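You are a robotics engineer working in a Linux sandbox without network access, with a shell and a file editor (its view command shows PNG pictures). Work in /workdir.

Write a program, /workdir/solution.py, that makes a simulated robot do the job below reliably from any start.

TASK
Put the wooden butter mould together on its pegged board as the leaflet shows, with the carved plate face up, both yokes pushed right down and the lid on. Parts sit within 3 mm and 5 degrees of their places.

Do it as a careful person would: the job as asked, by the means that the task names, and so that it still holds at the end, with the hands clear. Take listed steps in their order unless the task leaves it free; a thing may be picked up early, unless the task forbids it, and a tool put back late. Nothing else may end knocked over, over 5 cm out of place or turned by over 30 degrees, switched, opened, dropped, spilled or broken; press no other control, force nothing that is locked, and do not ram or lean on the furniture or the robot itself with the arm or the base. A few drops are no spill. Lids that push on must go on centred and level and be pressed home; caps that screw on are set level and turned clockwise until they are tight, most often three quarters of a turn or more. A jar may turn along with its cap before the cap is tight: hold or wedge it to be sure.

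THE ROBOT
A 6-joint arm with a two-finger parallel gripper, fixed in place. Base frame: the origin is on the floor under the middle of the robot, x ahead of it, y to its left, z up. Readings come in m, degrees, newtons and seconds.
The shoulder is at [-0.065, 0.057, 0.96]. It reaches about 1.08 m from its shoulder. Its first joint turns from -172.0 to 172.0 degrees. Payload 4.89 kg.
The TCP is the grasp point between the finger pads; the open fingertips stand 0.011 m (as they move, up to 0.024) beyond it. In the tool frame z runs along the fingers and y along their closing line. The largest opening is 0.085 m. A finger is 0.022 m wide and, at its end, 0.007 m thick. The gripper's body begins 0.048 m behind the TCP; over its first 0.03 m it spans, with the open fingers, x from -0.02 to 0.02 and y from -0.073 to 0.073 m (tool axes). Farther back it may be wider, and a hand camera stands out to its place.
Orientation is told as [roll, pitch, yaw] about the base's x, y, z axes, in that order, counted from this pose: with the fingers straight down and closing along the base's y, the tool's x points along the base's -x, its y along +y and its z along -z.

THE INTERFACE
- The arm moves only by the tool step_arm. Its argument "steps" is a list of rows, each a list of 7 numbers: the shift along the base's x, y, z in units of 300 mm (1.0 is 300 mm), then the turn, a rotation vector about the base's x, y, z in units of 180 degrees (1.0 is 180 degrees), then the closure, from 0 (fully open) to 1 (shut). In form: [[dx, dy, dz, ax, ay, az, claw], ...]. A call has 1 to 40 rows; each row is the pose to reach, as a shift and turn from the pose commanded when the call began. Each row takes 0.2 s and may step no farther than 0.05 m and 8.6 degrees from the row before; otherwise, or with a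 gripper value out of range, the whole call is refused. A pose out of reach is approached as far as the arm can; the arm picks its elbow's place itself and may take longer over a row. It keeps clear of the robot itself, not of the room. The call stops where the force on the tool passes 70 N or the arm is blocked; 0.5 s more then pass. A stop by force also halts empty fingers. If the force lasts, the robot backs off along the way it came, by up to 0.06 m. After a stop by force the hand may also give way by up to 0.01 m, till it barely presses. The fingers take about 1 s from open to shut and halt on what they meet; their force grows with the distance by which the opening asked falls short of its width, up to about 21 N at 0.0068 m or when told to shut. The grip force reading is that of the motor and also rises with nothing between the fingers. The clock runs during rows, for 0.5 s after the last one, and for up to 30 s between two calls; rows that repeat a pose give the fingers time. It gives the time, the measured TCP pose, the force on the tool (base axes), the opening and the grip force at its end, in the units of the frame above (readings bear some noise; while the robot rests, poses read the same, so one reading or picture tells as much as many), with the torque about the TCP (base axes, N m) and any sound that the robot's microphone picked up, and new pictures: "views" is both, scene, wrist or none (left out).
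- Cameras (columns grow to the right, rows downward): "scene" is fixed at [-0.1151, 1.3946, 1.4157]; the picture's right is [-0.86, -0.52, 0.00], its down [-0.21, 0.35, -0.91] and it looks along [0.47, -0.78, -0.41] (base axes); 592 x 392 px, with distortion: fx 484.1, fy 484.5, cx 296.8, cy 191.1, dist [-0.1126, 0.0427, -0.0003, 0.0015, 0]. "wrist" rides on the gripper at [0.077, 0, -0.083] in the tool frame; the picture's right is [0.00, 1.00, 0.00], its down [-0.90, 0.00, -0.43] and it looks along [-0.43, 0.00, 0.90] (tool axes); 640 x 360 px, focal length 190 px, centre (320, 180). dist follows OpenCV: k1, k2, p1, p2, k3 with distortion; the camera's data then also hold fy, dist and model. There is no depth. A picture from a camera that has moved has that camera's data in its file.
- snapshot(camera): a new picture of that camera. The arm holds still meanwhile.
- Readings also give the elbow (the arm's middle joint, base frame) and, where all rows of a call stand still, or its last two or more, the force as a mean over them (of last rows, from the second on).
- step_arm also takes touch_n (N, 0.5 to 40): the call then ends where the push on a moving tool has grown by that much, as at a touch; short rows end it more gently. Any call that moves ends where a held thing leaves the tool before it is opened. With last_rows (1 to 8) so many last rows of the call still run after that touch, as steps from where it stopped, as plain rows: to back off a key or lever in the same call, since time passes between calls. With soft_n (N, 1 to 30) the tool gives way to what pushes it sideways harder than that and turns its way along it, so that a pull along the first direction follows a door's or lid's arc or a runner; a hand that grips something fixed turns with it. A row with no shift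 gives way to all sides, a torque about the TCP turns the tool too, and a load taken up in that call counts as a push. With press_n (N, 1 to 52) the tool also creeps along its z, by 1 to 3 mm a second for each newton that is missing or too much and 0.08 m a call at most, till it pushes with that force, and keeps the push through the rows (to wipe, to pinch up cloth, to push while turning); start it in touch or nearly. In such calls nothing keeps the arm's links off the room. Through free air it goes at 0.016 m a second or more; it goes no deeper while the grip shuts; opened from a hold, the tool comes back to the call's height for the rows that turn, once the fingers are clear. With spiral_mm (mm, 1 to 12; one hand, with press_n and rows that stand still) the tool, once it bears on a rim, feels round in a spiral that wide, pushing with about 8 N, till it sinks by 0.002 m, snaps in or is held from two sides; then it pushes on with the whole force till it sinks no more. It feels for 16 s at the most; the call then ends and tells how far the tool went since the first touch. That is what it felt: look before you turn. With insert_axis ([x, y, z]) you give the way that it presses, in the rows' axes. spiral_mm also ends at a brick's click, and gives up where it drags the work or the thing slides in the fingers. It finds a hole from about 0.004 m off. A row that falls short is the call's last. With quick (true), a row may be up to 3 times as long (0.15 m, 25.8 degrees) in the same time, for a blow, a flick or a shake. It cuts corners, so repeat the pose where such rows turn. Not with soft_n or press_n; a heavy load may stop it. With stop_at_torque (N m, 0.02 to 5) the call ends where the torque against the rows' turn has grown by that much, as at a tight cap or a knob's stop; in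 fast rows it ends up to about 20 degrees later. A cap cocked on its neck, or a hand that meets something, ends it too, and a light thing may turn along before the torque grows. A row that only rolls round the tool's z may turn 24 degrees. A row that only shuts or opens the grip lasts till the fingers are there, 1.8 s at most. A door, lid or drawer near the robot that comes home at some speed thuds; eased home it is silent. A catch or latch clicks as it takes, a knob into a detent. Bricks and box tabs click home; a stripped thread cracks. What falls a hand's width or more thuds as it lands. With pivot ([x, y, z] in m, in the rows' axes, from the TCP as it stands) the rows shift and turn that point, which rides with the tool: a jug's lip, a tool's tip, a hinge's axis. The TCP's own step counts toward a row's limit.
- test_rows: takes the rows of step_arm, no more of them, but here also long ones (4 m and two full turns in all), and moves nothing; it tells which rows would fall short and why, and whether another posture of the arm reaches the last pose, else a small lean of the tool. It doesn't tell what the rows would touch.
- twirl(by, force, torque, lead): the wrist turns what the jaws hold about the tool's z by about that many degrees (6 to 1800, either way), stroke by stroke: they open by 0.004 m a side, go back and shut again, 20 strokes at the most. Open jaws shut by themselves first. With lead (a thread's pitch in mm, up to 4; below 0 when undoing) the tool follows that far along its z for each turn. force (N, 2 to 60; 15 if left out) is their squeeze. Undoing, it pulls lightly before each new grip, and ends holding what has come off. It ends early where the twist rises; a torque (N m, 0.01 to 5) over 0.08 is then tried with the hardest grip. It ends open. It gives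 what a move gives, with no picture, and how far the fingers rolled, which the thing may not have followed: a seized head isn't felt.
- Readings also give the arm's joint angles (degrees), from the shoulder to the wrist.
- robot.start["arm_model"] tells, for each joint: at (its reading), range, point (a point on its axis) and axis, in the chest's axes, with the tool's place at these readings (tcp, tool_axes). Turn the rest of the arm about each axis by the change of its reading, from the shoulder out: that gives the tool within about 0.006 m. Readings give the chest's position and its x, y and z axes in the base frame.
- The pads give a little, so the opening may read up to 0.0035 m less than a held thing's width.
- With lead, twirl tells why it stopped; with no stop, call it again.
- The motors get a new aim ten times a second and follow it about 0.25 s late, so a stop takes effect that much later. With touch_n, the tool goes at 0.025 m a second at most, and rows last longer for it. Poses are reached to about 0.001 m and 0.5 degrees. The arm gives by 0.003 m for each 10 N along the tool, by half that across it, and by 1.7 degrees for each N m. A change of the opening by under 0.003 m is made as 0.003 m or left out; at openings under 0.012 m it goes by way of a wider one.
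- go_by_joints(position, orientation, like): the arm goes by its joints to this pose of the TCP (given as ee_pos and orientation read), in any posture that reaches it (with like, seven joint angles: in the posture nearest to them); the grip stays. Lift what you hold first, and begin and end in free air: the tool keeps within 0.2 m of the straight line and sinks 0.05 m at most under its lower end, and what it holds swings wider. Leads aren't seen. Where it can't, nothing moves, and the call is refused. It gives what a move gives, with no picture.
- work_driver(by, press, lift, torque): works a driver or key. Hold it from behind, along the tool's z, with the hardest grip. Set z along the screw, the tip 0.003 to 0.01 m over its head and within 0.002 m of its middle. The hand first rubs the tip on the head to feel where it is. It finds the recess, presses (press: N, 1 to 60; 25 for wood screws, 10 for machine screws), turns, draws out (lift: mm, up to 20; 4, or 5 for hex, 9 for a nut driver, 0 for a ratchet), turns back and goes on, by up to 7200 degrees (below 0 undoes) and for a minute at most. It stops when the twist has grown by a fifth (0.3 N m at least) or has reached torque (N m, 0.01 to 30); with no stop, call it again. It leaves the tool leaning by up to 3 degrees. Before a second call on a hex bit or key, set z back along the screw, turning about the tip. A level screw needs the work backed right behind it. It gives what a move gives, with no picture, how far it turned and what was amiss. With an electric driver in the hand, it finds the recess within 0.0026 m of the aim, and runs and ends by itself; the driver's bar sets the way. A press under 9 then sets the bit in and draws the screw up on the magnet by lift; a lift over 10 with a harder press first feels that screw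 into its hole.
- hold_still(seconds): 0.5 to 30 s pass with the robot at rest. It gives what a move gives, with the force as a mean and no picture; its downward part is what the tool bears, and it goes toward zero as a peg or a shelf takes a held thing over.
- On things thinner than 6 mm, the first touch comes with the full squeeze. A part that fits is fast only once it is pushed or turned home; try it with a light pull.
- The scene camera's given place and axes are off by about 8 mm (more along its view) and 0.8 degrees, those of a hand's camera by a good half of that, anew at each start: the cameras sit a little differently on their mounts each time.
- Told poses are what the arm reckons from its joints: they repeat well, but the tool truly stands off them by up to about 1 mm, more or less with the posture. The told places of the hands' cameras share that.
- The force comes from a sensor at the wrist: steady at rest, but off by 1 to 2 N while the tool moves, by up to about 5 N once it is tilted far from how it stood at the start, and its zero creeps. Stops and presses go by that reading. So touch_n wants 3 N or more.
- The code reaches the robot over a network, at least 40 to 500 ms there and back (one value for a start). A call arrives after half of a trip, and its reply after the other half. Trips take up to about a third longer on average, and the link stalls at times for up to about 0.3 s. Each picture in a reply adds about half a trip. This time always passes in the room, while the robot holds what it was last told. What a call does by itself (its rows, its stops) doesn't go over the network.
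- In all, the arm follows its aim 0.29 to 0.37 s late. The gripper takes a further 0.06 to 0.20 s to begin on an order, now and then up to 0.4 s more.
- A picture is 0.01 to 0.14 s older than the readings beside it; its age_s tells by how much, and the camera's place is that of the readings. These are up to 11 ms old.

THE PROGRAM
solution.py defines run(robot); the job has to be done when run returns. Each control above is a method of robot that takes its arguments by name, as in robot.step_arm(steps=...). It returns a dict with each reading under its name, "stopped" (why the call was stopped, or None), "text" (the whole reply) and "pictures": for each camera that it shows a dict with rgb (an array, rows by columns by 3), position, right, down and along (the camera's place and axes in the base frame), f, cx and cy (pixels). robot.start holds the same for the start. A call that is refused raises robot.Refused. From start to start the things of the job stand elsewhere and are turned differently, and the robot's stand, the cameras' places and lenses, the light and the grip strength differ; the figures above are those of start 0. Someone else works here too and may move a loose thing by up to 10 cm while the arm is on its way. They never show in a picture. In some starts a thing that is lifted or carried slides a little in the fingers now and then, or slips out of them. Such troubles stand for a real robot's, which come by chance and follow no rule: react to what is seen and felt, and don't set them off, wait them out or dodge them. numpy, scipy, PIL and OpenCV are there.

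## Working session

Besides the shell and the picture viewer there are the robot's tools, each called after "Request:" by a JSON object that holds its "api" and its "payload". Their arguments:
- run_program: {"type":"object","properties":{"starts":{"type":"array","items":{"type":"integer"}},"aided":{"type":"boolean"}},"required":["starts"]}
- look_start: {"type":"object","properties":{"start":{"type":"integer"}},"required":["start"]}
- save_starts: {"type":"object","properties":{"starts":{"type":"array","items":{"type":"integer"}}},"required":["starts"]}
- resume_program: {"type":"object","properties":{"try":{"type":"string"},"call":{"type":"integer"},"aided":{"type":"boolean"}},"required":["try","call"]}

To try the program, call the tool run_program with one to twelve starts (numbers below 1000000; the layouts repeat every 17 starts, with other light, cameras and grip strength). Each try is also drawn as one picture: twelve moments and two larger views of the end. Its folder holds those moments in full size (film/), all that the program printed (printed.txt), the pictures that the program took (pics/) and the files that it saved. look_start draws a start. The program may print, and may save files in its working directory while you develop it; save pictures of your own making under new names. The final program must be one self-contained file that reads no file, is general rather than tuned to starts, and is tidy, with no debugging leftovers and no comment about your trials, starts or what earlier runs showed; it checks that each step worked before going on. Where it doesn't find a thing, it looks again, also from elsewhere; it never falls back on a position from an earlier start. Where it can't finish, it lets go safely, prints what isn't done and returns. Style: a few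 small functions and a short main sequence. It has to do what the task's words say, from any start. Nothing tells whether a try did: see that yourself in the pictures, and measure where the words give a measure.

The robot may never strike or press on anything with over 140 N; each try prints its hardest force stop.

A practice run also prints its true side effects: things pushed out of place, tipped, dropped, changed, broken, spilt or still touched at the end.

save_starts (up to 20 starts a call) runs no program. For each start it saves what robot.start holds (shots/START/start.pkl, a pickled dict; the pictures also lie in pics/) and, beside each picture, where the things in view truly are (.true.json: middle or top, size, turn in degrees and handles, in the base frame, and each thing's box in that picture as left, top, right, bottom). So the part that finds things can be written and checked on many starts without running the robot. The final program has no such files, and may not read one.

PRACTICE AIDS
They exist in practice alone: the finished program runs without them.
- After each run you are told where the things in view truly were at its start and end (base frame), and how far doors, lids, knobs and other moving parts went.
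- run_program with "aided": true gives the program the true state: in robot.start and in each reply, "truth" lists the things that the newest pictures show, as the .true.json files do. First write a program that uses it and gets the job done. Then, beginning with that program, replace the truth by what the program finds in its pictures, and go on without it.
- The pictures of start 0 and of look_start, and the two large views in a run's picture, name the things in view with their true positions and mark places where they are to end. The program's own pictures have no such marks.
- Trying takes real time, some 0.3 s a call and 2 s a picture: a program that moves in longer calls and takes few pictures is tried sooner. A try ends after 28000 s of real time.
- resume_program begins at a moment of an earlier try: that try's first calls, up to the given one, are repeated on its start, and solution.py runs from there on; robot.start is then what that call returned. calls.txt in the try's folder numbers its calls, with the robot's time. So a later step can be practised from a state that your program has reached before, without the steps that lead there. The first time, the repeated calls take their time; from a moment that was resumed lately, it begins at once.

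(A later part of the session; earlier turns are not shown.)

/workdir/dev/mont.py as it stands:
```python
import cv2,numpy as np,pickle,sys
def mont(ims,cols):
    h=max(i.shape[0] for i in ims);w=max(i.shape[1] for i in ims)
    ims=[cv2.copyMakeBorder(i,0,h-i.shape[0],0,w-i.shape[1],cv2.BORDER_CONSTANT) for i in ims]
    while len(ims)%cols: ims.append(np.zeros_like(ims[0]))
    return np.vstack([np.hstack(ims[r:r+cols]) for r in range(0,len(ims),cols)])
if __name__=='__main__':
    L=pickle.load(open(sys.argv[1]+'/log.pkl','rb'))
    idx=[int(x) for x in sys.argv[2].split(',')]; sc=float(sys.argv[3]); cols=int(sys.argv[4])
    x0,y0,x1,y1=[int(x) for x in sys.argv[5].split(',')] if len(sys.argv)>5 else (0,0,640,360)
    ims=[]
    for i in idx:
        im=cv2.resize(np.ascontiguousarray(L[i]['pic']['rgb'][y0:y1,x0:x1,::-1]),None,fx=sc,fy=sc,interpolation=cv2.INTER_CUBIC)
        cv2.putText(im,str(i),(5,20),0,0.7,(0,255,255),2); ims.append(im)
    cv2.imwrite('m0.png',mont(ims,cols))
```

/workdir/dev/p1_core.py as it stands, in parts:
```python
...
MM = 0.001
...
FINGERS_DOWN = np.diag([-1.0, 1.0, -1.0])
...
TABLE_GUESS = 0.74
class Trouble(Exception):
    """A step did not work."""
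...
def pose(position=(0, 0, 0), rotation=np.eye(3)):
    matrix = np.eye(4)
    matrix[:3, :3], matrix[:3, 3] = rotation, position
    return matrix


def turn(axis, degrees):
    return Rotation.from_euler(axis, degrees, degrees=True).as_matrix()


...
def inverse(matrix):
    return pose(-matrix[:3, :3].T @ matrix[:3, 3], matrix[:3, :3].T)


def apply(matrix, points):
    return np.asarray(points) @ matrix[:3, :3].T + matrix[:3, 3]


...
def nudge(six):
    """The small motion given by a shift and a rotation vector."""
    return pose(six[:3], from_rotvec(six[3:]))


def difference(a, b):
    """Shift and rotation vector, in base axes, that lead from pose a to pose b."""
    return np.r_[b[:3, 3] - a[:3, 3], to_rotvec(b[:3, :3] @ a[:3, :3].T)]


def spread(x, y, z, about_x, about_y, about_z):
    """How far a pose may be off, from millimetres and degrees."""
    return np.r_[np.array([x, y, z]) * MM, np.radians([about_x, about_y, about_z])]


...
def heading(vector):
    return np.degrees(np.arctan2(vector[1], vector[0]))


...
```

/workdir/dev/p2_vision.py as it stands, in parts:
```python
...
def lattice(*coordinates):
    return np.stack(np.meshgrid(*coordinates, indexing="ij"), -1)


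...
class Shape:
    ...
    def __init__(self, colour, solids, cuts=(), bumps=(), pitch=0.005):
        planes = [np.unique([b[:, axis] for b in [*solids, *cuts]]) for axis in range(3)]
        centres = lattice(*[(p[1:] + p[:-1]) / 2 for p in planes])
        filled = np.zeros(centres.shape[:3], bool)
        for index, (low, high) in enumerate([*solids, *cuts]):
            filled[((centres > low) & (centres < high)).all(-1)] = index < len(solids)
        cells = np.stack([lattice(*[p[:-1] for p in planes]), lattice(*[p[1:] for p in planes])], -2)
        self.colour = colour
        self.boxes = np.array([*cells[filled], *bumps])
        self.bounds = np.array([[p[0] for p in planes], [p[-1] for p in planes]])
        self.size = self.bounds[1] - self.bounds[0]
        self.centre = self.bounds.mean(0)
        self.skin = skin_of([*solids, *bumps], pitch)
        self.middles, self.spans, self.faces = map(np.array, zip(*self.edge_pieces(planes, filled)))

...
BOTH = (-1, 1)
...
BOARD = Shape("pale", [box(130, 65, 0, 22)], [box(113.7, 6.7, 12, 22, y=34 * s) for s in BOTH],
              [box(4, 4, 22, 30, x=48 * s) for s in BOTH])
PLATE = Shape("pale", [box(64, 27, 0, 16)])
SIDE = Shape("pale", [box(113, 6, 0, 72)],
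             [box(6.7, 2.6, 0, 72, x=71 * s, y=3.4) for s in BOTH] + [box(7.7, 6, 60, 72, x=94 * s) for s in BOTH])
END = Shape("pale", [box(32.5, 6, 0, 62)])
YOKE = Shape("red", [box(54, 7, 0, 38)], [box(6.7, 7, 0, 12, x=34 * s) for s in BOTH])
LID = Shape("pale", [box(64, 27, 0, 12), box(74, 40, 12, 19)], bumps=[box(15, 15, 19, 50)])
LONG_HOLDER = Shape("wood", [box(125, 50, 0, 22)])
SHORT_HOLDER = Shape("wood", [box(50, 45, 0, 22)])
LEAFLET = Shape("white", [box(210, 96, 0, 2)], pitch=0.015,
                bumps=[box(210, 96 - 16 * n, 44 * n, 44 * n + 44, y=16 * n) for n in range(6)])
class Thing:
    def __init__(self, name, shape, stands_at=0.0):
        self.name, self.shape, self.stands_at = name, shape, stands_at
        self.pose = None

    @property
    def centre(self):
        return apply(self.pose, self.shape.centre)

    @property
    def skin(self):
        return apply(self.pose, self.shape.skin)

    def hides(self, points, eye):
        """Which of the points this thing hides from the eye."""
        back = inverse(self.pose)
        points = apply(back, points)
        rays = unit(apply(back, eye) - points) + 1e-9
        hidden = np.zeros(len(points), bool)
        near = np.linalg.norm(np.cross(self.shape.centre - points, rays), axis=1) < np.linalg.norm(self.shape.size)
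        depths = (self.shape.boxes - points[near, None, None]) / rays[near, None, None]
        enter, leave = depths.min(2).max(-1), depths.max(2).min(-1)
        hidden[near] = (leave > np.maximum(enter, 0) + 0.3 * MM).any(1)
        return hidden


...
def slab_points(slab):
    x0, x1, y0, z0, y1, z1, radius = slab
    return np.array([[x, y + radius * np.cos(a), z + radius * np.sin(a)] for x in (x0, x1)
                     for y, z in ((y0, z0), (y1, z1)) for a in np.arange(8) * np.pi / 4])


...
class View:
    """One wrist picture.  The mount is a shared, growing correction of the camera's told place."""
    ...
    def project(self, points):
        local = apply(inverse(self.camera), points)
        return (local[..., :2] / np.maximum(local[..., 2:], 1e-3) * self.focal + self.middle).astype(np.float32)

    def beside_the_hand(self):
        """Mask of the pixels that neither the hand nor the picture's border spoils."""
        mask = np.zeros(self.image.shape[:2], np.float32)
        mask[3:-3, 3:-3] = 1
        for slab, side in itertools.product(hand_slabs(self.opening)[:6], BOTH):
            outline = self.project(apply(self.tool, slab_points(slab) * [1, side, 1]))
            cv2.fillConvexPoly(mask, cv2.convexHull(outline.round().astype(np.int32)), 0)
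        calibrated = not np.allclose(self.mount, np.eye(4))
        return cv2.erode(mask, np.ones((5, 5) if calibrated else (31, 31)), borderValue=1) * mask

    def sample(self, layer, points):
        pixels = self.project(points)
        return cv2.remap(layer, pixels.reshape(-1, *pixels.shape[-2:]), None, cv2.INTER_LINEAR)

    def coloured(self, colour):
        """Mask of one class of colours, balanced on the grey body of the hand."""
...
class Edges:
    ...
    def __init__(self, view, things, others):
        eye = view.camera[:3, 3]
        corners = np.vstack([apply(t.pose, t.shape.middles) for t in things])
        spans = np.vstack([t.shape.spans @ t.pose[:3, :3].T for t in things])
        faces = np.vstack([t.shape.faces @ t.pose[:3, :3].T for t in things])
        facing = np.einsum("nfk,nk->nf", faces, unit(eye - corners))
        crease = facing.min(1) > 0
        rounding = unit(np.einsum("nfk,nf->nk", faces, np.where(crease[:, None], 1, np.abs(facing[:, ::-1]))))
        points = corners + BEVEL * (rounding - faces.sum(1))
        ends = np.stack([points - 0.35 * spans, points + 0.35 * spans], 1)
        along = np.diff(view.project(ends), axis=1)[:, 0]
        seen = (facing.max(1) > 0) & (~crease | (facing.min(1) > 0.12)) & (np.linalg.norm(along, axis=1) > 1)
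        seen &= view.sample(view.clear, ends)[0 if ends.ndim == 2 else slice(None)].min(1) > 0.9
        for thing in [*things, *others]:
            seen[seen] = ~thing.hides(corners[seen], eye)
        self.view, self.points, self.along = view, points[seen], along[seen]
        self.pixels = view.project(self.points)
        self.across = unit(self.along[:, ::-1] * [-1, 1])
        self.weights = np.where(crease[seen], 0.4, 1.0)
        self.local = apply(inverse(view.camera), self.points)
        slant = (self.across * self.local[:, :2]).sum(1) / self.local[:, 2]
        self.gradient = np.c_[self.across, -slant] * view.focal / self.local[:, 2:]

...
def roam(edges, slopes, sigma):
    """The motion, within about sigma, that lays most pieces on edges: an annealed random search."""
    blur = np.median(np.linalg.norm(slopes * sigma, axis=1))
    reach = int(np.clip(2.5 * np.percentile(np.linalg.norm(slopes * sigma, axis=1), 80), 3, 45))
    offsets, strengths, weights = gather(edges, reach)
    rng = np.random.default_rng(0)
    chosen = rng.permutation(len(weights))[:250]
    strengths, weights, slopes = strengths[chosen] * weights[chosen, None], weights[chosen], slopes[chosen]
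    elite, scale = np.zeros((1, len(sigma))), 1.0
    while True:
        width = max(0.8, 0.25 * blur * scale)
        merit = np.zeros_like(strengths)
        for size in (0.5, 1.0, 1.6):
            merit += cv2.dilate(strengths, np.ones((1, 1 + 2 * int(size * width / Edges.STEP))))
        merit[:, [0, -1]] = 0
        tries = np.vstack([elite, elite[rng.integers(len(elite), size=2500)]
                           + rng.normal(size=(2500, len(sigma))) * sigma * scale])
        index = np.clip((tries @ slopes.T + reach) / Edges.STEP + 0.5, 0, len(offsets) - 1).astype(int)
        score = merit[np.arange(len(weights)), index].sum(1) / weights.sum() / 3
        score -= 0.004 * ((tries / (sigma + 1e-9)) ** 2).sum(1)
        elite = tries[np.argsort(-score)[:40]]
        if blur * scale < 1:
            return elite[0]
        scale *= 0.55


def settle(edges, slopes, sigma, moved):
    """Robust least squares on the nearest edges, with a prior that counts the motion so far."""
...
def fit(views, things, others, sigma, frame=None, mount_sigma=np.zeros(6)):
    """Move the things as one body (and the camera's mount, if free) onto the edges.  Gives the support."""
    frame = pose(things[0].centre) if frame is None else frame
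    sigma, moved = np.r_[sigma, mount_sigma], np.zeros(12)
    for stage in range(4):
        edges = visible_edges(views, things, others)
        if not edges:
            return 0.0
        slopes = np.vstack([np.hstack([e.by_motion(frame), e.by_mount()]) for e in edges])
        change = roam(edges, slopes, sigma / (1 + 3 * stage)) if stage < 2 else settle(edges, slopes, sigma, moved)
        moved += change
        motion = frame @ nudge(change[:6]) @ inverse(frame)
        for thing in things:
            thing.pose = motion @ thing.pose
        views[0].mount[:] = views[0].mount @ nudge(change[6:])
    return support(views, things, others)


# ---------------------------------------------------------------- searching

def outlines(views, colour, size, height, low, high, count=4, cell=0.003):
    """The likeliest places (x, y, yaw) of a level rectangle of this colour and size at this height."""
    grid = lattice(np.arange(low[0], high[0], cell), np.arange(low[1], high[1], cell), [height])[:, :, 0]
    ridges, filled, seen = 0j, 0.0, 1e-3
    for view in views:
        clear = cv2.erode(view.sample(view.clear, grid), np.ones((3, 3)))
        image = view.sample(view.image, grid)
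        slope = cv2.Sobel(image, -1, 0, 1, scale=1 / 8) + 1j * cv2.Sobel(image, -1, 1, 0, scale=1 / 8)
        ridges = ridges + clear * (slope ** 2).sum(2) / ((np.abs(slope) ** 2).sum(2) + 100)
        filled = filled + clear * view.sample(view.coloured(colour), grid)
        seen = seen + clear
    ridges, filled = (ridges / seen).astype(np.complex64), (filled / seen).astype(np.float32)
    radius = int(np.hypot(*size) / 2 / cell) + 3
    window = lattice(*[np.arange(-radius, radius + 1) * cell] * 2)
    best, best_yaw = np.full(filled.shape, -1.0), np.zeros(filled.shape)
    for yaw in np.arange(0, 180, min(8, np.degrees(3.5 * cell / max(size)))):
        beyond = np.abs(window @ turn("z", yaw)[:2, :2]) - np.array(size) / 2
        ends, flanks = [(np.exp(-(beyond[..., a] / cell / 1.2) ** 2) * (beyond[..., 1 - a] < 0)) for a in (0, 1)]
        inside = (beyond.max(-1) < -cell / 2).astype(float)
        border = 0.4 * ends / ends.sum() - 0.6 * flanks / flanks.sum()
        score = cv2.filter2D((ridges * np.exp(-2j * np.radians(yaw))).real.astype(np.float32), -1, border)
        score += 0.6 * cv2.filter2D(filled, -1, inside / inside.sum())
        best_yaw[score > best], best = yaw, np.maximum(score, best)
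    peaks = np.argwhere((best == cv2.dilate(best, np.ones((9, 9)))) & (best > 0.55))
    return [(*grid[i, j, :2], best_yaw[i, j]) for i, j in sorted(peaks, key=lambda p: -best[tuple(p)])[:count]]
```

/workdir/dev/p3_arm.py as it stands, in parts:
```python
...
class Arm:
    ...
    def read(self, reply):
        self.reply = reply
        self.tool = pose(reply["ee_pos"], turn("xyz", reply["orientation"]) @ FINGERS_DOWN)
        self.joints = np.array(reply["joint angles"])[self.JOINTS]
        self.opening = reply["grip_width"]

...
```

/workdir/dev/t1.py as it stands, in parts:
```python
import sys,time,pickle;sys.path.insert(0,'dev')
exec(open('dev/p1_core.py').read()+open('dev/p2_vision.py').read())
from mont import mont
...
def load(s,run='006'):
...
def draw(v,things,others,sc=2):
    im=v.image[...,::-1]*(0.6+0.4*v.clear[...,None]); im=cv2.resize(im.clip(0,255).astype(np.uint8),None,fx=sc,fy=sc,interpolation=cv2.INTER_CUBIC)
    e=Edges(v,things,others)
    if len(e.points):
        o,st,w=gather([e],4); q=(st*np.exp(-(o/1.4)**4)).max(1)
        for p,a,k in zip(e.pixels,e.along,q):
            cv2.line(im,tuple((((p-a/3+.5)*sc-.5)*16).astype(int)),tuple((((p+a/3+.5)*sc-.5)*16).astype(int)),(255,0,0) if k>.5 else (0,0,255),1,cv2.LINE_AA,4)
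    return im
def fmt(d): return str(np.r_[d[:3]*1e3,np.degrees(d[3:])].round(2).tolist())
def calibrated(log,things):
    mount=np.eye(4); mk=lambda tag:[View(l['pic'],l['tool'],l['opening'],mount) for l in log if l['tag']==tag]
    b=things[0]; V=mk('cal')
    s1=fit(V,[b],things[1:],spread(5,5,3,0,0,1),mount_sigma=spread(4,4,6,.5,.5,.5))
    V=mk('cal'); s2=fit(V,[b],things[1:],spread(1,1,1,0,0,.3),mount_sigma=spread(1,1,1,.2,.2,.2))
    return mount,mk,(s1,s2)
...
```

View /workdir/m0.png

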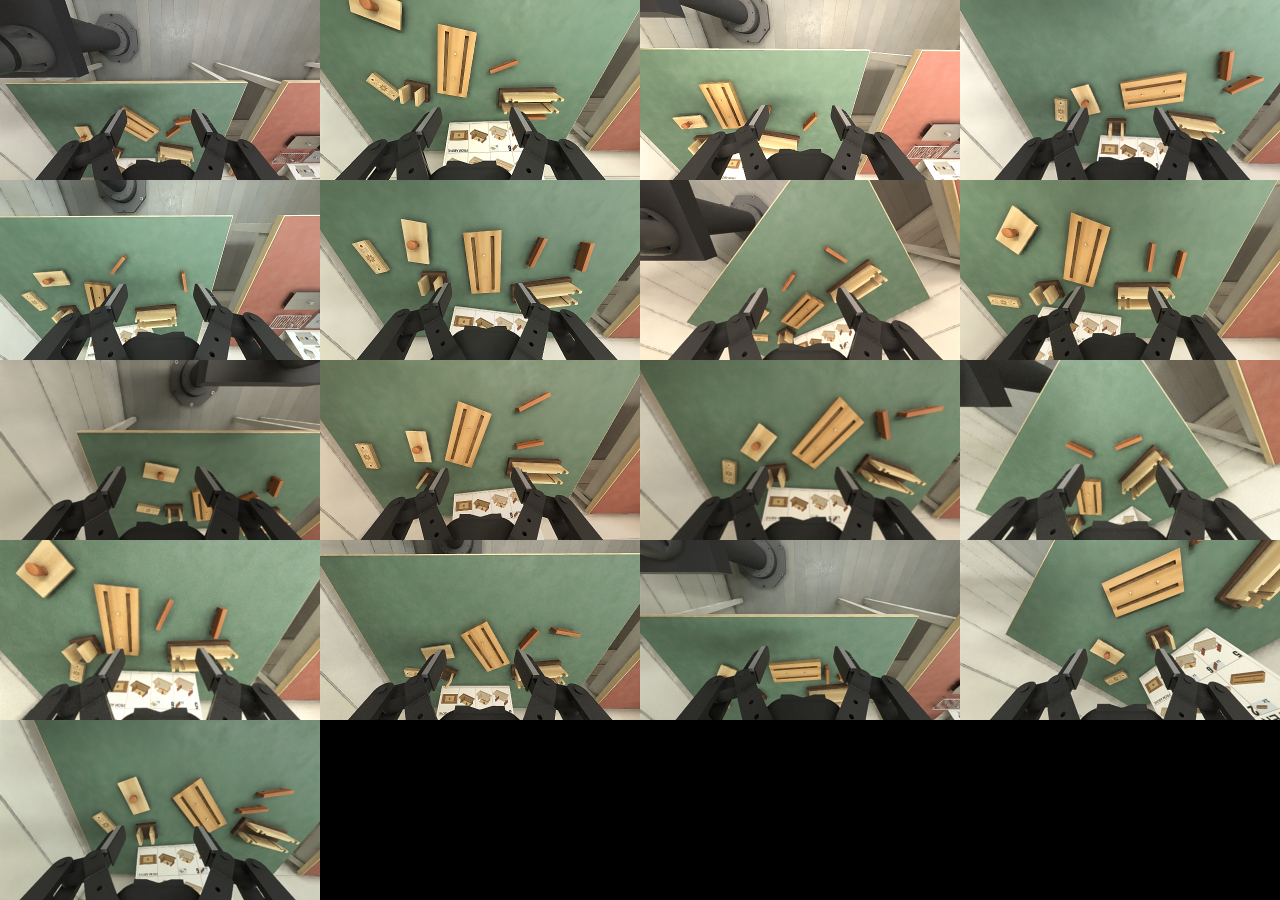

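```bash
cd /workdir; python3 - <<'E'
import re
s=open('dev/p2_vision.py').read()
s=s.replace("seen &= view.sample(view.clear, ends)[0 if ends.ndim == 2 else slice(None)].min(1) > 0.9","seen &= view.sample(view.clear, ends).min(1) > 0.9")
s=s.replace("""        pixels = self.project(points)
        return cv2.remap(layer, pixels.reshape(-1, *pixels.shape[-2:]), None, cv2.INTER_LINEAR)
""","""        return cv2.remap(layer, self.project(points), None, cv2.INTER_LINEAR)

    def blank(self, mask, points):
        \"\"\"Clear the mask inside the outline of these points.\"\"\"
        if len(points):
            outline = self.project(points).clip(-5000, 5000).round().astype(np.int32)
            cv2.fillConvexPoly(mask, cv2.convexHull(outline), 0)
""")
s=s.replace("""            outline = self.project(apply(self.tool, slab_points(slab) * [1, side, 1]))
            cv2.fillConvexPoly(mask, cv2.convexHull(outline.round().astype(np.int32)), 0)
""","""            self.blank(mask, apply(self.tool, slab_points(slab) * [1, side, 1]))
""")
s=s.replace("""        tries = np.vstack([elite, elite[rng.integers(len(elite), size=2500)]
                           + rng.normal(size=(2500, len(sigma))) * sigma * scale])
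""","""        strides = rng.normal(size=(2500, len(sigma))) * sigma * scale
        strides[:1000] *= np.eye(len(sigma))[rng.choice(np.flatnonzero(sigma), 1000)] / scale
        tries = np.vstack([elite, elite[rng.integers(len(elite), size=2500)] + strides])
""")
s=s.replace("frame = pose(things[0].centre) if frame is None else frame","frame = things[0].level_frame if frame is None else frame")
s=s.replace("""    def hides(self, points, eye):""","""    @property
    def level_frame(self):
        \"\"\"Axes at the centre with z up and x along one of the thing's level edges.\"\"\"
        edge = self.pose[:3, int(abs(self.pose[2, 0]) > 0.7)]
        return pose(self.centre, turn("z", heading(edge)))

    def hides(self, points, eye):""")
i=s.index("# ---------------------------------------------------------------- searching")
s=s[:i]+'''# ---------------------------------------------------------------- searching

class Table:
    """The table top, with x pointing away from the robot."""

    def __init__(self, views, base, height=TABLE_GUESS):
        grid = lattice(*[np.arange(-1.7, 1.7, 0.01)] * 2, [height])[:, :, 0]
        green = sum(view.sample(view.coloured("table") * view.clear, grid) for view in views) > 0.5
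        green = cv2.morphologyEx(green.astype(np.uint8), cv2.MORPH_OPEN, np.ones((5, 5)))
        count, labels, stats, _ = cv2.connectedComponentsWithStats(green)
        if count < 2:
            raise Trouble("the table is not in view")
        top = grid[labels == 1 + stats[1:, cv2.CC_STAT_AREA].argmax()]
        middle, size, yaw = cv2.minAreaRect(top[:, :2].astype(np.float32))
        yaw += 90 * (size[0] > size[1])
        yaw += 180 * (turn("z", yaw)[:2, 0] @ (middle - base[:2]) < 0)
        self.pose, self.half = pose([*middle, height], turn("z", yaw)), np.sort(size) / 2
        self.height, self.yaw, self.thick_of_it = height, yaw, top.mean(0)

    def corners(self):
        return apply(self.pose, lattice(*np.outer(self.half, BOTH), [0]).reshape(-1, 3))


def locate_leaflet(views, table):
    """The pose in which a leaning sheet covers the most white and has the most table beside it."""
    sheet = lattice(np.linspace(-0.19, 0.19, 7), [0], np.linspace(0.015, 0.2, 5)).reshape(-1, 3)
    border = np.vstack([sheet[:5] - [0.04, 0, 0], sheet[-5:] + [0.04, 0, 0], sheet[::5] - [0, 0.03, 0.015]])
    points = np.vstack([sheet, border])
    points[:, 1] += 0.73 * points[:, 2] - 0.096
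    white, green = [[v.coloured(colour) * v.clear for v in views] for colour in ("white", "table")]
    rng, scale = np.random.default_rng(0), np.array([0.4, 0.5, 2.0])
    elite = np.array([[*table.pose[:2, 3], 0]])
    for _ in range(9):
        tries = elite[rng.integers(len(elite), size=4000)] + rng.normal(size=(4000, 3)) * scale
        rotations = Rotation.from_euler("z", tries[:, 2]).as_matrix()
        places = points @ rotations.transpose(0, 2, 1) + np.c_[tries[:, :2], np.full(4000, table.height)][:, None]
        score = sum(view.sample(w - g, places[:, :len(sheet)]).mean(1) + view.sample(g, places[:, len(sheet):]).mean(1)
                    for view, w, g in zip(views, white, green))
        elite, scale = tries[np.argsort(-score)[:40]], scale * 0.5
    return pose([*elite[0, :2], table.height], turn("z", np.degrees(elite[0, 2])))


def outlines(views, others, colour, size, height, region, count=4, cell=0.003):
    """The likeliest places (x, y, yaw) of a level rectangle of this colour and size at this height."""
    (x0, y0), (x1, y1) = region[:, :2].min(0), region[:, :2].max(0)
    grid = lattice(np.arange(x0, x1, cell), np.arange(y0, y1, cell), [height])[:, :, 0]
    ridges, filled, seen = 0j, 0.0, 0.3
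    for view in views:
        clear = view.clear.copy()
        for skin in (other.skin for other in others):
            view.blank(clear, skin[skin[:, 2] > height - 4 * MM])
        clear = cv2.erode(view.sample(clear, grid), np.ones((3, 3)))
        image = view.sample(view.image, grid)
        slope = cv2.Sobel(image, -1, 0, 1, scale=1 / 8) + 1j * cv2.Sobel(image, -1, 1, 0, scale=1 / 8)
        ridges = ridges + clear * (slope ** 2).sum(2) / ((np.abs(slope) ** 2).sum(2) + 100)
        filled = filled + clear * view.sample(view.coloured(colour), grid)
        seen = seen + clear
    ridges, filled = (ridges / seen).astype(np.complex64), (filled / seen).astype(np.float32)
    radius = int(np.hypot(*size) / 2 / cell) + 3
    window = lattice(*[np.arange(-radius, radius + 1) * cell] * 2)
    best, best_yaw = np.full(filled.shape, -1.0), np.zeros(filled.shape)
    for yaw in np.arange(0, 180, min(8, np.degrees(3.5 * cell / max(size)))):
        beyond = np.abs(window @ turn("z", yaw)[:2, :2]) - np.array(size) / 2
        ends, flanks = [(np.exp(-(beyond[..., a] / cell / 1.2) ** 2) * (beyond[..., 1 - a] < 0)) for a in (0, 1)]
        inside = (beyond.max(-1) < -cell / 2).astype(float)
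        border = 0.4 * ends / ends.sum() - 0.6 * flanks / flanks.sum()
        score = cv2.filter2D((ridges * np.exp(-2j * np.radians(yaw))).real.astype(np.float32), -1, border)
        score += 0.6 * cv2.filter2D(filled, -1, inside / inside.sum())
        best_yaw[score > best], best = yaw, np.maximum(score, best)
    peaks = np.argwhere((best == cv2.dilate(best, np.ones((9, 9)))) & (best > 0.45))
    return [(*grid[i, j, :2], best_yaw[i, j], best[i, j]) for i, j in sorted(peaks, key=lambda p: -best[tuple(p)])[:count]]
'''
open('dev/p2_vision.py','w').write(s)
E
cat > dev/t2.py <<'E'
from t1 import *
# table from start pictures
ims=[]
for s in range(17):
    d=pickle.load(open(f'shots/{s}/start.pkl','rb'))
    tool=pose(d['ee_pos'],turn('xyz',d['orientation'])@FINGERS_DOWN)
    v=View(d['pictures']['wrist'],tool,d['grip_width'],np.eye(4))
    T=Table([v],np.array([.06,0,0]))
    import json
    tr=json.load(open(f'shots/{s}/pics/000_scene.true.json'))['things']
    print(s,T.pose[:2,3].round(2),T.half.round(2),round(T.yaw),T.thick_of_it[:2].round(2),'things',np.mean([t['centre'][:2] for t in tr],0).round(2))
    im=np.zeros(v.image.shape,np.uint8)
    for c,col in (('table',(0,120,0)),('white',(255,255,255)),('wood',(60,60,60)),('pale',(0,200,255)),('red',(0,0,255))): im[v.coloured(c)*v.clear>0]=col
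    ims.append(cv2.resize(im,None,fx=.5,fy=.5,interpolation=cv2.INTER_AREA))
cv2.imwrite('m0.png',mont(ims[:16],4))
E
python3 dev/t2.py; python3 dev/t1.py | cut -c1-250; python3 dev/t2.py >/dev/null
```

```text
0 [0.39 0.29] [0.17 0.59] 1 [0.34 0.23] things [0.64 0.31]
1 [0.63 0.5 ] [0.25 0.32] 360 [0.6  0.53] things [0.65 0.26]
2 [0.54 0.2 ] [0.29 0.6 ] 5 [0.49 0.26] things [0.7  0.19]
3 [0.67 0.06] [0.28 0.58] 360 [0.61 0.02] things [0.76 0.09]
4 [0.64 0.06] [0.33 0.58] 360 [0.56 0.1 ] things [0.72 0.05]
5 [0.68 0.16] [0.25 0.57] 360 [0.64 0.15] things [0.7  0.14]
6 [0.26 0.55] [0.34 0.64] 9 [0.23 0.61] things [0.47 0.5 ]
7 [ 0.67 -0.26] [0.31 0.58] 360 [ 0.59 -0.19] things [ 0.67 -0.23]
8 [ 0.45 -0.03] [0.21 0.62] 343 [0.47 0.  ] things [ 0.71 -0.05]
9 [0.62 0.24] [0.28 0.57] 0 [0.57 0.25] things [0.66 0.28]
10 [0.6  0.15] [0.24 0.48] 0 [0.53 0.04] things [0.66 0.23]
11 [0.38 0.35] [0.33 0.73] 4 [0.37 0.39] things [0.6  0.39]
12 [0.65 0.19] [0.26 0.61] 6 [0.62 0.24] things [0.71 0.21]
13 [0.6  0.26] [0.32 0.59] 360 [0.52 0.25] things [0.71 0.24]
14 [0.49 0.25] [0.17 0.57] 0 [0.43 0.2 ] things [0.75 0.28]
15 [0.56 0.46] [0.32 0.59] 360 [0.48 0.42] things [0.43 0.56]
16 [0.63 0.2 ] [0.25 0.58] 0 [0.58 0.13] things [0.73 0.16]
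0 [0.98 0.98] mount [2.11, -3.68, -6.13, -0.14, -0.06, 0.45] board [1.14, 0.53, -0.21, 0.0, 0.0, -0.34] 0.4
     late 0.99 0.9,0.8,-0.7 | side 0.99 0.1,0.5,-0.4 |  end 0.99 0.3,1.0,-0.2 | yoke 0.93 0.2,0.9,0.2 | side 0.99 0.4,0.3,-0.4 |  end 0.99 -0.0,0.9,-0.1 | yoke 0.83 5.8,-4.1,-0.5 |  lid 0.99 0.7,0.9,-0.3 |
1 [0.99 0.99] mount [4.91, 0.35, -0.52, 0.02, 0.1, 0.14] board [0.77, 0.1, -0.26, 0.0, 0.0, -0.36] 0.4
     late 0.93 1.7,0.3,-0.2 | side 0.99 1.0,-0.4,0.1 |  end 1.00 0.8,-0.2,0.0 | side 0.99 1.0,-0.5,0.1 |  end 1.00 0.2,-0.6,-0.3 | yoke 0.95 1.1,-0.5,0.3 |  lid 0.99 1.0,-0.1,-0.0 |
2 [0.99 0.99] mount [-0.25, 1.25, -11.58, 0.24, 0.06, -0.08] board [1.08, -0.11, -1.05, 0.0, 0.0, -0.68] 0.5
     late 0.98 -0.0,-0.2,0.3 | side 0.92 0.1,-1.5,-0.4 |  end 1.00 -0.4,0.0,-0.3 | yoke 0.85 5.3,-3.9,-0.4 | side 0.92 0.9,-1.2,-0.4 |  end 0.99 -0.7,0.3,-0.3 | yoke 0.85 6.4,-2.3,0.1 |  lid 0.99 -0.0,-0.2,-0.7 |
3 [0.98 0.98] mount [-0.63, -1.05, -5.11, 0.16, -0.39, 0.12] board [-0.35, -0.84, -0.76, 0.0, 0.0, -0.12] 0.5
     late 0.99 -0.1,0.1,0.6 | side 0.98 -0.2,-0.6,-0.3 |  end 0.98 0.8,-0.1,-0.2 | yoke 0.97 -0.6,0.1,0.2 | side 0.97 -0.3,0.1,-0.3 |  end 0.98 -0.3,-0.1,-0.2 | yoke 0.95 -0.3,-0.8,0.3 |  lid 0.99 -0.1,0.2,-0.2 |
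4 [0.98 0.98] mount [-1.3, 4.33, -2.98, 0.28, 0.11, -0.15] board [0.25, 0.34, 0.39, 0.0, 0.0, 0.77] 0.5
     late 0.99 -0.2,0.1,0.9 | side 0.99 -1.1,0.3,0.5 |  end 0.99 -0.5,-0.1,0.5 | yoke 0.98 -0.2,0.1,0.3 | side 0.99 -0.6,0.2,0.5 |  end 0.99 0.0,0.4,0.6 | yoke 0.95 0.1,-0.1,0.8 |  lid 0.99 -0.0,-0.1,0.9 |
5 [0.98 0.98] mount [-3.88, 3.73, -10.29, -0.13, -0.17, -0.07] board [0.46, -0.5, 0.42, 0.0, 0.0, 0.07] 0.5
     late 1.00 0.3,0.5,-0.6 | side 0.99 0.1,-0.5,-0.5 |  end 1.00 0.3,0.1,0.1 | yoke 0.98 0.3,-0.3,-0.3 | side 0.99 0.1,-0.7,-0.4 |  end 1.00 0.1,-0.0,0.0 | yoke 0.97 0.5,-0.1,-0.5 |  lid 1.00 0.6,-0.2,-0.4 |
6 [0.98 0.98] mount [-2.74, 0.47, 1.86, 0.3, 0.08, 0.27] board [0.51, 1.35, 0.19, 0.0, 0.0, 0.03] 0.4
     late 0.97 1.2,1.2,-0.6 | side 0.98 0.8,0.8,-0.5 |  end 0.99 0.7,1.1,-0.5 | yoke 0.97 0.3,0.4,0.0 | side 0.97 0.6,1.1,-0.5 |  end 0.99 1.1,1.2,-0.4 | yoke 0.95 0.6,0.6,0.1 |  lid 0.99 0.3,0.5,-0.5 |
7 [0.97 0.97] mount [2.69, -0.6, -8.85, 0.04, 0.78, -0.49] board [0.86, 0.28, 0.47, 0.0, 0.0, 0.23] 0.5
     side 0.99 1.2,1.3,0.3 |  end 0.99 1.7,1.6,1.1 | yoke 0.97 0.6,0.3,0.4 | side 0.99 1.3,1.2,0.3 |  end 0.99 1.1,0.9,1.1 | yoke 0.94 1.4,0.9,0.6 |  lid 0.99 1.3,0.5,0.7 |
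8 [0.95 0.95] mount [-2.84, 2.12, 2.34, 0.05, 0.89, -0.02] board [-0.71, -0.43, -0.08, 0.0, 0.0, 0.71] 0.4
     late 0.92 -0.7,-0.7,-0.1 | side 0.97 -1.5,-0.2,-0.0 |  end 0.98 -0.9,-0.5,0.2 | yoke 0.91 -0.3,0.2,0.4 | side 0.97 -1.0,-0.3,-0.0 |  end 0.99 -1.1,-0.3,0.3 | yoke 0.94 -1.0,-0.6,0.4 |  lid 0.98 -0.6,-0.3,-0.1 |
```

View /workdir/m0.png

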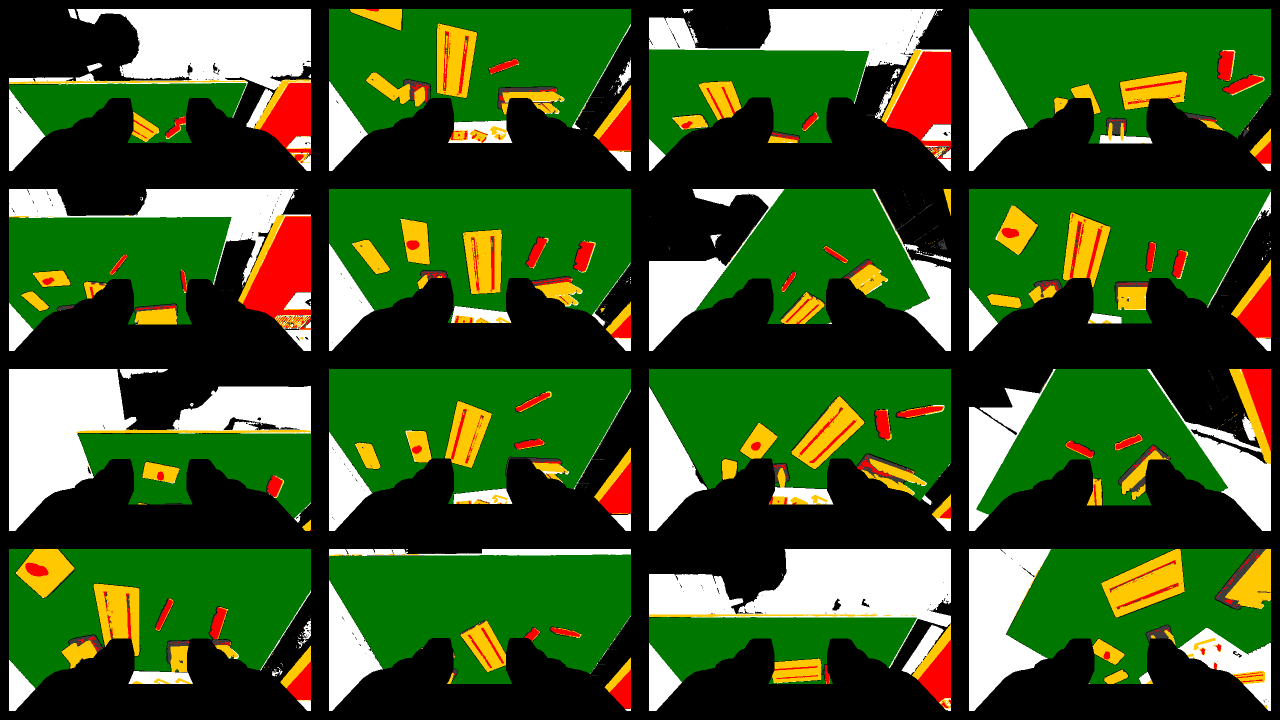

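```bash
cd /workdir; cat > dev/t3.py <<'E'
from t1 import *
ims=[]
for s,k in ((0,1),(2,0),(2,1)):
    log,things=load(s); mount,mk,sup=calibrated(log,things)
    l=[l for l in log if l['tag']=='locking yoke'][k]
    v=View(l['pic'],l['tool'],l['opening'],mount); t=min([t for t in things if t.name==l['tag']],key=lambda t:np.linalg.norm(t.centre[:2]-l['tool'][:2,3]))
    o=[x for x in things if x is not t]
    for n in (spread(0,0,0,0,0,0),spread(4,-4,0,0,0,3)):
        t.pose=t.true@nudge(n)
        q=fit([v],[t],o,spread(5,5,0.3,0,0,4) if n.any() else spread(1,1,.3,0,0,1)); print(q,fmt(difference(t.true,t.pose)))
        c=(v.project(t.centre)*3).astype(int)
        ims.append(draw(v,[t],o,3)[max(0,c[1]-250):c[1]+200,c[0]-100:c[0]+100])
cv2.imwrite('m0.png',mont(ims,6))
E
python3 dev/t3.py
```

```text
0.9521570146726515 [0.48, 0.78, -0.09, 0.0, 0.0, -0.46]
0.833001579178578 [5.84, -4.11, -0.03, 0.0, 0.0, -0.54]
0.9668032268103511 [-0.06, -0.28, -0.06, 0.0, 0.0, -0.36]
0.8502985487421924 [5.26, -3.94, -0.03, 0.0, 0.0, -0.37]
0.9118331568944988 [0.09, 0.28, -0.08, 0.0, 0.0, 0.18]
0.8544054235689967 [6.41, -2.33, -0.03, 0.0, 0.0, 0.12]
```

View /workdir/m0.png

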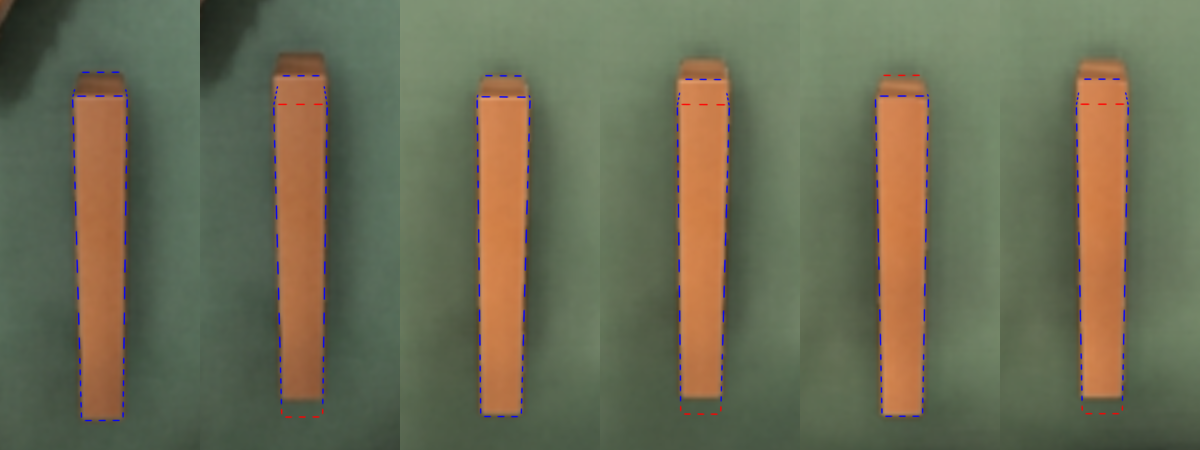

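```bash
cd /workdir; python3 - <<'E'
s=open('dev/p2_vision.py').read()
s=s.replace("for stage in range(4):","for breadth in (1.0, 0.8, 0.25, None, None):")
s=s.replace("change = roam(edges, slopes, sigma / (1 + 3 * stage)) if stage < 2 else settle(edges, slopes, sigma, moved)","change = roam(edges, slopes, sigma * breadth) if breadth else settle(edges, slopes, sigma, moved)")
open('dev/p2_vision.py','w').write(s)
E
python3 dev/t3.py
cat > dev/t4.py <<'E'
from t1 import *
TOP={BOARD:(.26,.13,.022),PLATE:(.128,.054,.016),SIDE:(.226,.012,.072),END:(.065,.012,.062),YOKE:(.108,.014,.038),LID:(.148,.08,.019)}
ims=[]
for s in (0,3,4,5,6,7):
    log,things=load(s)
    V=[View(l['pic'],l['tool'],l['opening'],np.eye(4)) for l in log if l['tag']=='survey']
    t0=time.time();T=Table(V,np.array([.06,0,0])); print(s,T.pose[:2,3].round(2),T.half.round(2),round(T.yaw))
    c=outlines(V,[],'pale',(.26,.13),.762,T.corners()); print('  board',np.round(c,3).tolist(),things[0].true[:2,3],round(time.time()-t0,1))
    mount,mk,sup=calibrated(log,things); V=mk('survey'); t0=time.time()
    lf=Thing('leaflet',LEAFLET); lf.pose=locate_leaflet(V,T); print('  leaflet',lf.pose[:2,3].round(3),round(heading(lf.pose[:,0])),round(time.time()-t0,1))
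    known=[things[0],lf]
    for sh in (LID,PLATE,SIDE,END,YOKE):
        tr=[t for t in things if t.shape is sh]; t0=time.time()
        c=outlines(V,known,sh.colour,TOP[sh][:2],.74+tr[0].stands_at+TOP[sh][2],T.corners(),count=5); out=''
        for x,y,a,sc in c:
            t=Thing('x',sh); t.pose=pose([x,y,tr[0].pose[2,3]],turn('z',a)); q=fit(V,[t],known,spread(4,4,.5,0,0,4))
            out+=f" [{sc:.2f} {q:.2f} {min(np.linalg.norm(t.centre-k.centre) for k in tr)*1e3:.0f}]"
        print('  ',tr[0].name,out,round(time.time()-t0,1)); known+=tr
    im=V[4].image[...,::-1].astype(np.uint8).copy()
    for p in V[4].project(apply(lf.pose,[[x,-.096+.73*z,z] for x in np.linspace(-.21,.21,12) for z in np.linspace(0,.265,8)])): cv2.circle(im,tuple(p.astype(int)),2,(0,0,255),-1)
    ims.append(cv2.resize(im,None,fx=.66,fy=.66,interpolation=cv2.INTER_AREA))
cv2.imwrite('m0.png',mont(ims,3))
E
python3 dev/t4.py
```

```text
0.950410625112872 [0.46, 0.78, -0.09, 0.0, 0.0, -0.45]
0.8335899049282214 [5.82, -4.14, -0.03, 0.0, 0.0, -0.52]
0.9673986244585757 [-0.02, -0.31, -0.06, 0.0, 0.0, -0.37]
0.9676667837465686 [0.09, -0.4, -0.06, 0.0, 0.0, -0.38]
0.9117893581490263 [0.08, 0.27, -0.08, 0.0, 0.0, 0.21]
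0.8531425823911797 [4.14, -1.37, -0.04, 0.0, 0.0, 0.16]
0 [0.68 0.29] [0.44 0.58] 360
  board [[0.488, 0.316, 48.591, 1.119], [0.758, 0.562, 76.358, 0.581]] [0.48  0.317] 0.8
  leaflet [0.934 0.224] -95 0.3
   mould lid  [1.18 0.92 2] [0.75 0.35 265] [0.58 0.44 653] [0.56 0.47 556] [0.53 0.42 619] 0.9
   carved plate  [1.18 0.88 1] [0.60 0.51 638] [0.56 0.42 757] [0.54 0.41 696] [0.54 0.43 716] 0.8
   long mould side  [0.86 0.80 2] [0.79 0.58 12] [0.77 0.26 355] [0.75 0.32 333] [0.73 0.71 2] 1.5
   short mould end  [1.08 0.69 1] [1.04 0.73 1] [0.78 0.34 217] [0.75 0.45 340] [0.74 0.40 309] 0.6
   locking yoke  [1.07 0.81 3] [1.07 0.87 2] [0.47 0.29 180] [0.47 0.56 317] 0.9
3 [0.77 0.06] [0.45 0.58] 360
  board [[0.665, 0.112, 99.496, 1.226], [0.866, 0.313, 76.358, 0.602], [0.743, -0.254, 106.438, 0.459], [0.716, 0.187, 11.569, 0.451]] [0.665 0.108] 0.8
  leaflet [1.063 0.048] -89 0.4
   mould lid  [1.23 0.94 1] [0.86 0.39 127] [0.68 0.53 566] [0.65 0.52 472] [0.61 0.54 48] 1.2
   carved plate  [1.27 0.96 1] [0.61 0.50 573] [0.61 0.52 701] [0.60 0.50 594] [0.58 0.55 659] 0.9
   long mould side  [0.90 0.78 1] [0.78 0.30 246] [0.76 0.38 335] [0.75 0.38 304] [0.74 0.27 283] 1.7
   short mould end  [1.13 0.77 0] [1.04 0.74 0] [0.81 0.53 258] [0.81 0.43 254] [0.81 0.69 127] 0.6
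   locking yoke  [1.08 0.89 2] [1.04 0.91 2] [0.73 0.77 327] [0.73 0.76 211] [0.73 0.78 228] 0.8
4 [0.77 0.05] [0.45 0.58] 0
  board [[0.746, 0.022, 173.54, 1.151], [0.743, -0.002, 173.54, 0.839], [0.749, 0.046, 171.226, 0.824], [0.842, 0.337, 97.182, 0.655]] [0.749 0.019] 0.7
  leaflet [1.062 0.088] -76 0.4
   mould lid  [1.19 0.79 3] [0.79 0.34 221] [0.73 0.47 624] [0.71 0.46 545] [0.69 0.44 591] 1.1
   carved plate  [1.21 0.88 3] [0.73 0.48 665] [0.72 0.46 759] [0.71 0.47 649] [0.69 0.43 702] 0.8
   long mould side  [0.94 0.68 2] [0.86 0.44 14] [0.81 0.53 14] [0.79 0.45 25] [0.79 0.41 24] 1.7
   short mould end  [1.14 0.68 3] [1.05 0.74 2] [0.79 0.48 245] [0.75 0.42 419] [0.75 0.34 267] 0.6
   locking yoke  [1.02 0.80 3] [0.95 0.73 2] [0.60 0.56 325] [0.50 0.57 287] [0.49 0.61 362] 0.9
5 [0.71 0.16] [0.44 0.58] 0
  board [[0.666, 0.147, 4.628, 0.949], [0.669, 0.12, 4.628, 0.765], [0.801, 0.399, 99.496, 0.576], [0.819, 0.402, 97.182, 0.551]] [0.67  0.144] 0.8
  leaflet [1.016 0.175] -99 0.4
   mould lid  [1.22 0.94 2] [0.72 0.39 190] [0.71 0.39 189] [0.69 0.51 584] [0.67 0.54 553] 0.9
   carved plate  [1.18 0.99 2] [0.66 0.55 766] [0.66 0.56 677] [0.64 0.53 712] [0.63 0.53 737] 0.8
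   long mould side  [0.88 0.53 12] [0.87 0.46 13] [0.79 0.45 23] [0.78 0.37 291] [0.74 0.38 26] 1.7
   short mould end  [1.15 0.75 1] [1.04 0.76 1] [0.78 0.43 259] [0.77 0.39 212] [0.75 0.41 183] 0.5
   locking yoke  [1.09 0.84 2] [1.08 0.93 1] [0.47 0.53 154] 0.7
6 [0.52 0.52] [0.44 0.6 ] 45
  board [[0.508, 0.52, 143.46, 1.253], [0.307, 0.787, 136.518, 0.519], [0.415, 0.511, 53.219, 0.489], [0.49, 0.613, 55.533, 0.467]] [0.508 0.518] 2.5
  leaflet [0.749 0.682] -52 0.4
   mould lid  [1.20 0.91 0] [0.74 0.28 217] [0.74 0.34 217] [0.58 0.44 532] [0.58 0.47 625] 1.4
   carved plate  [1.20 0.95 1] [0.60 0.41 793] [0.59 0.32 1146] [0.59 0.44 663] [0.54 0.39 736] 1.1
   long mould side  [0.84 0.77 3] [0.76 0.28 358] [0.76 0.25 316] [0.75 0.47 334] [0.73 0.63 2] 2.5
   short mould end  [1.10 0.73 0] [1.01 0.71 0] [0.80 0.39 191] [0.80 0.44 272] [0.79 0.33 253] 1.0
   locking yoke  [1.06 0.80 2] [1.03 0.84 3] [0.75 0.71 164] [0.73 0.70 241] [0.73 0.33 642] 1.3
7 [ 0.67 -0.26] [0.45 0.59] 359
  board [[0.561, -0.276, 159.657, 1.069], [0.765, -0.036, 90.241, 0.632], [0.747, -0.036, 90.241, 0.607]] [ 0.56  -0.268] 0.8
  leaflet [ 0.97  -0.325] -101 0.4
   mould lid  [1.23 0.83 4] [0.80 0.33 373] [0.71 0.44 588] [0.66 0.42 547] [0.65 0.42 513] 1.1
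   carved plate  [1.24 0.90 6] [0.67 0.42 744] [0.65 0.39 696] [0.65 0.47 639] [0.63 0.47 689] 0.9
   long mould side  [1.02 0.66 3] [1.00 0.56 3] [0.90 0.45 21] [0.88 0.27 284] [0.69 0.41 25] 1.6
   short mould end  [1.12 0.74 5] [1.09 0.75 5] [0.79 0.44 324] [0.78 0.48 312] [0.75 0.35 187] 0.6
   locking yoke  [1.06 0.80 3] [1.05 0.85 2] [0.57 0.29 190] [0.56 0.25 172] [0.55 0.57 271] 0.9
```

View /workdir/m0.png

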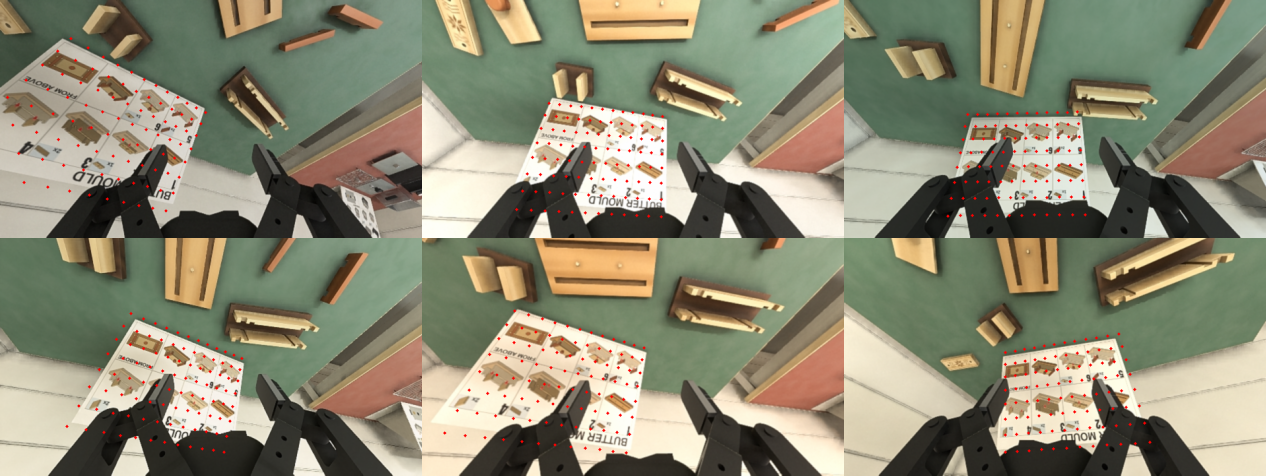

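```bash
cd /workdir; python3 - <<'E'
s=open('dev/p2_vision.py').read()
s=s.replace("""    rng = np.random.default_rng(0)
    chosen = rng.permutation(len(weights))[:250]
""","""    scaled, rng = slopes * sigma, np.random.default_rng(0)
    rarity = (scaled @ np.linalg.inv(scaled.T @ scaled + np.eye(len(sigma))) * scaled).sum(1)
    weights, chosen = weights * np.sqrt(rarity + 1e-6), rng.permutation(len(weights))[:250]
""")
s=s.replace("score -= 0.004 *","score -= 0.003 *")
s=s.replace("self.weights = np.where(crease[seen], 0.4, 1.0)","self.weights = np.where(crease[seen], 0.4, 1.0) * np.minimum(np.linalg.norm(self.along, axis=1) / 3, 1)")
s=s.replace("return [(*grid[i, j, :2], best_yaw[i, j], best[i, j]) for","return [(*grid[i, j, :2], best_yaw[i, j]) for")
s+='''

def shift_group(things, lead_pose):
    """Move the things as one body until the first has this pose."""
    motion = lead_pose @ inverse(things[0].pose)
    for thing in things:
        thing.pose = motion @ thing.pose


def search(views, things, others, region, rests, count=4):
    """Put the things where they fit best in the region.  Rests are the first one's possible (rotation, floor)."""
    shape, best = things[0].shape, (0.0, things[0].pose)
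    for rotation, floor in rests:
        size = np.abs(rotation @ shape.size)
        for x, y, yaw in outlines(views, others, shape.colour, size[:2], floor + size[2], region, count):
            for flip in (0, 180)[:1 + (len(things) > 1 or not shape.symmetric)]:
                shift_group(things, pose([x, y, floor + size[2] / 2], turn("z", yaw + flip) @ rotation)
                            @ pose(-shape.centre))
                score = fit(views, things, others, spread(8, 10, 0.5, 0, 0, 4))
                best = max(best, (score, things[0].pose), key=lambda pair: pair[0])
    shift_group(things, best[1])
    return best[0]
'''
s=s.replace("""        self.centre = self.bounds.mean(0)
""","""        self.centre = self.bounds.mean(0)
        self.symmetric = bool((filled == filled[::-1, ::-1]).all() and np.allclose(planes[1], -planes[1][::-1]))
""")
open('dev/p2_vision.py','w').write(s)
E
python3 dev/t3.py
cat > dev/t4.py <<'E'
from t1 import *
for s in (0,3,4,5,6,7):
    log,things=load(s)
    mount,mk,sup=calibrated(log,things); V=mk('survey'); T=Table(V,np.array([.06,0,0]))
    lf=Thing('leaflet',LEAFLET); lf.pose=locate_leaflet(V,T)
    known=[things[0],lf]; out=''; t0=time.time()
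    def mkt(sh,p=np.eye(4)):
        t=Thing('x',sh); t.pose=p; return t
    def pair(sh,h,yaw): 
        return [mkt(sh,pose(rotation=turn('z',a+yaw))@pose([0,-.029,.01])) for a in (0,180)]+[mkt(h)]
    for g,fl in (([mkt(LID)],0),([mkt(PLATE)],0),(pair(SIDE,LONG_HOLDER,0),.01),(pair(END,SHORT_HOLDER,90),.01),([mkt(YOKE)],0),([mkt(YOKE)],0)):
        q=search(V,g,known,T.corners(),[(np.eye(3),.74+fl)]); known+=g
        out+=f" [{q:.2f} "+' '.join(f"{min(np.linalg.norm(t.centre-k.centre) for k in things if k.shape is t.shape)*1e3:.0f}" for t in g)+']'
    print(s,out,round(time.time()-t0,1))
E
python3 dev/t4.py
```

```text
0.9560304117000249 [0.5, 0.74, -0.08, 0.0, 0.0, -0.42]
0.9564197418947786 [0.52, 0.75, -0.08, 0.0, 0.0, -0.42]
0.9668905904204462 [-0.05, -0.27, -0.06, 0.0, 0.0, -0.38]
0.9673136554808053 [-0.0, -0.35, -0.06, 0.0, 0.0, -0.38]
0.9069720677256384 [0.09, 0.3, -0.07, 0.0, 0.0, 0.16]
0.8488186500395961 [6.4, -2.35, -0.03, 0.0, 0.0, 0.15]
0  [0.92 2] [0.89 1] [0.86 3 3 3] [0.79 1 0 0] [0.88 2] [0.80 3] 8.9
3  [0.93 0] [0.96 1] [0.86 2 2 2] [0.87 0 0 0] [0.91 2] [0.88 2] 9.2
4  [0.79 3] [0.89 3] [0.78 2 3 3] [0.81 3 2 2] [0.81 3] [0.81 3] 9.8
5  [0.94 2] [0.99 1] [0.90 1 1 1] [0.90 2 1 1] [0.93 1] [0.93 1] 9.1
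6  [0.91 0] [0.95 1] [0.81 3 3 3] [0.80 0 0 0] [0.84 3] [0.78 2] 11.7
7  [0.85 4] [0.91 6] [0.71 2 3 3] [0.79 5 5 5] [0.84 4] [0.84 4] 8.7
```

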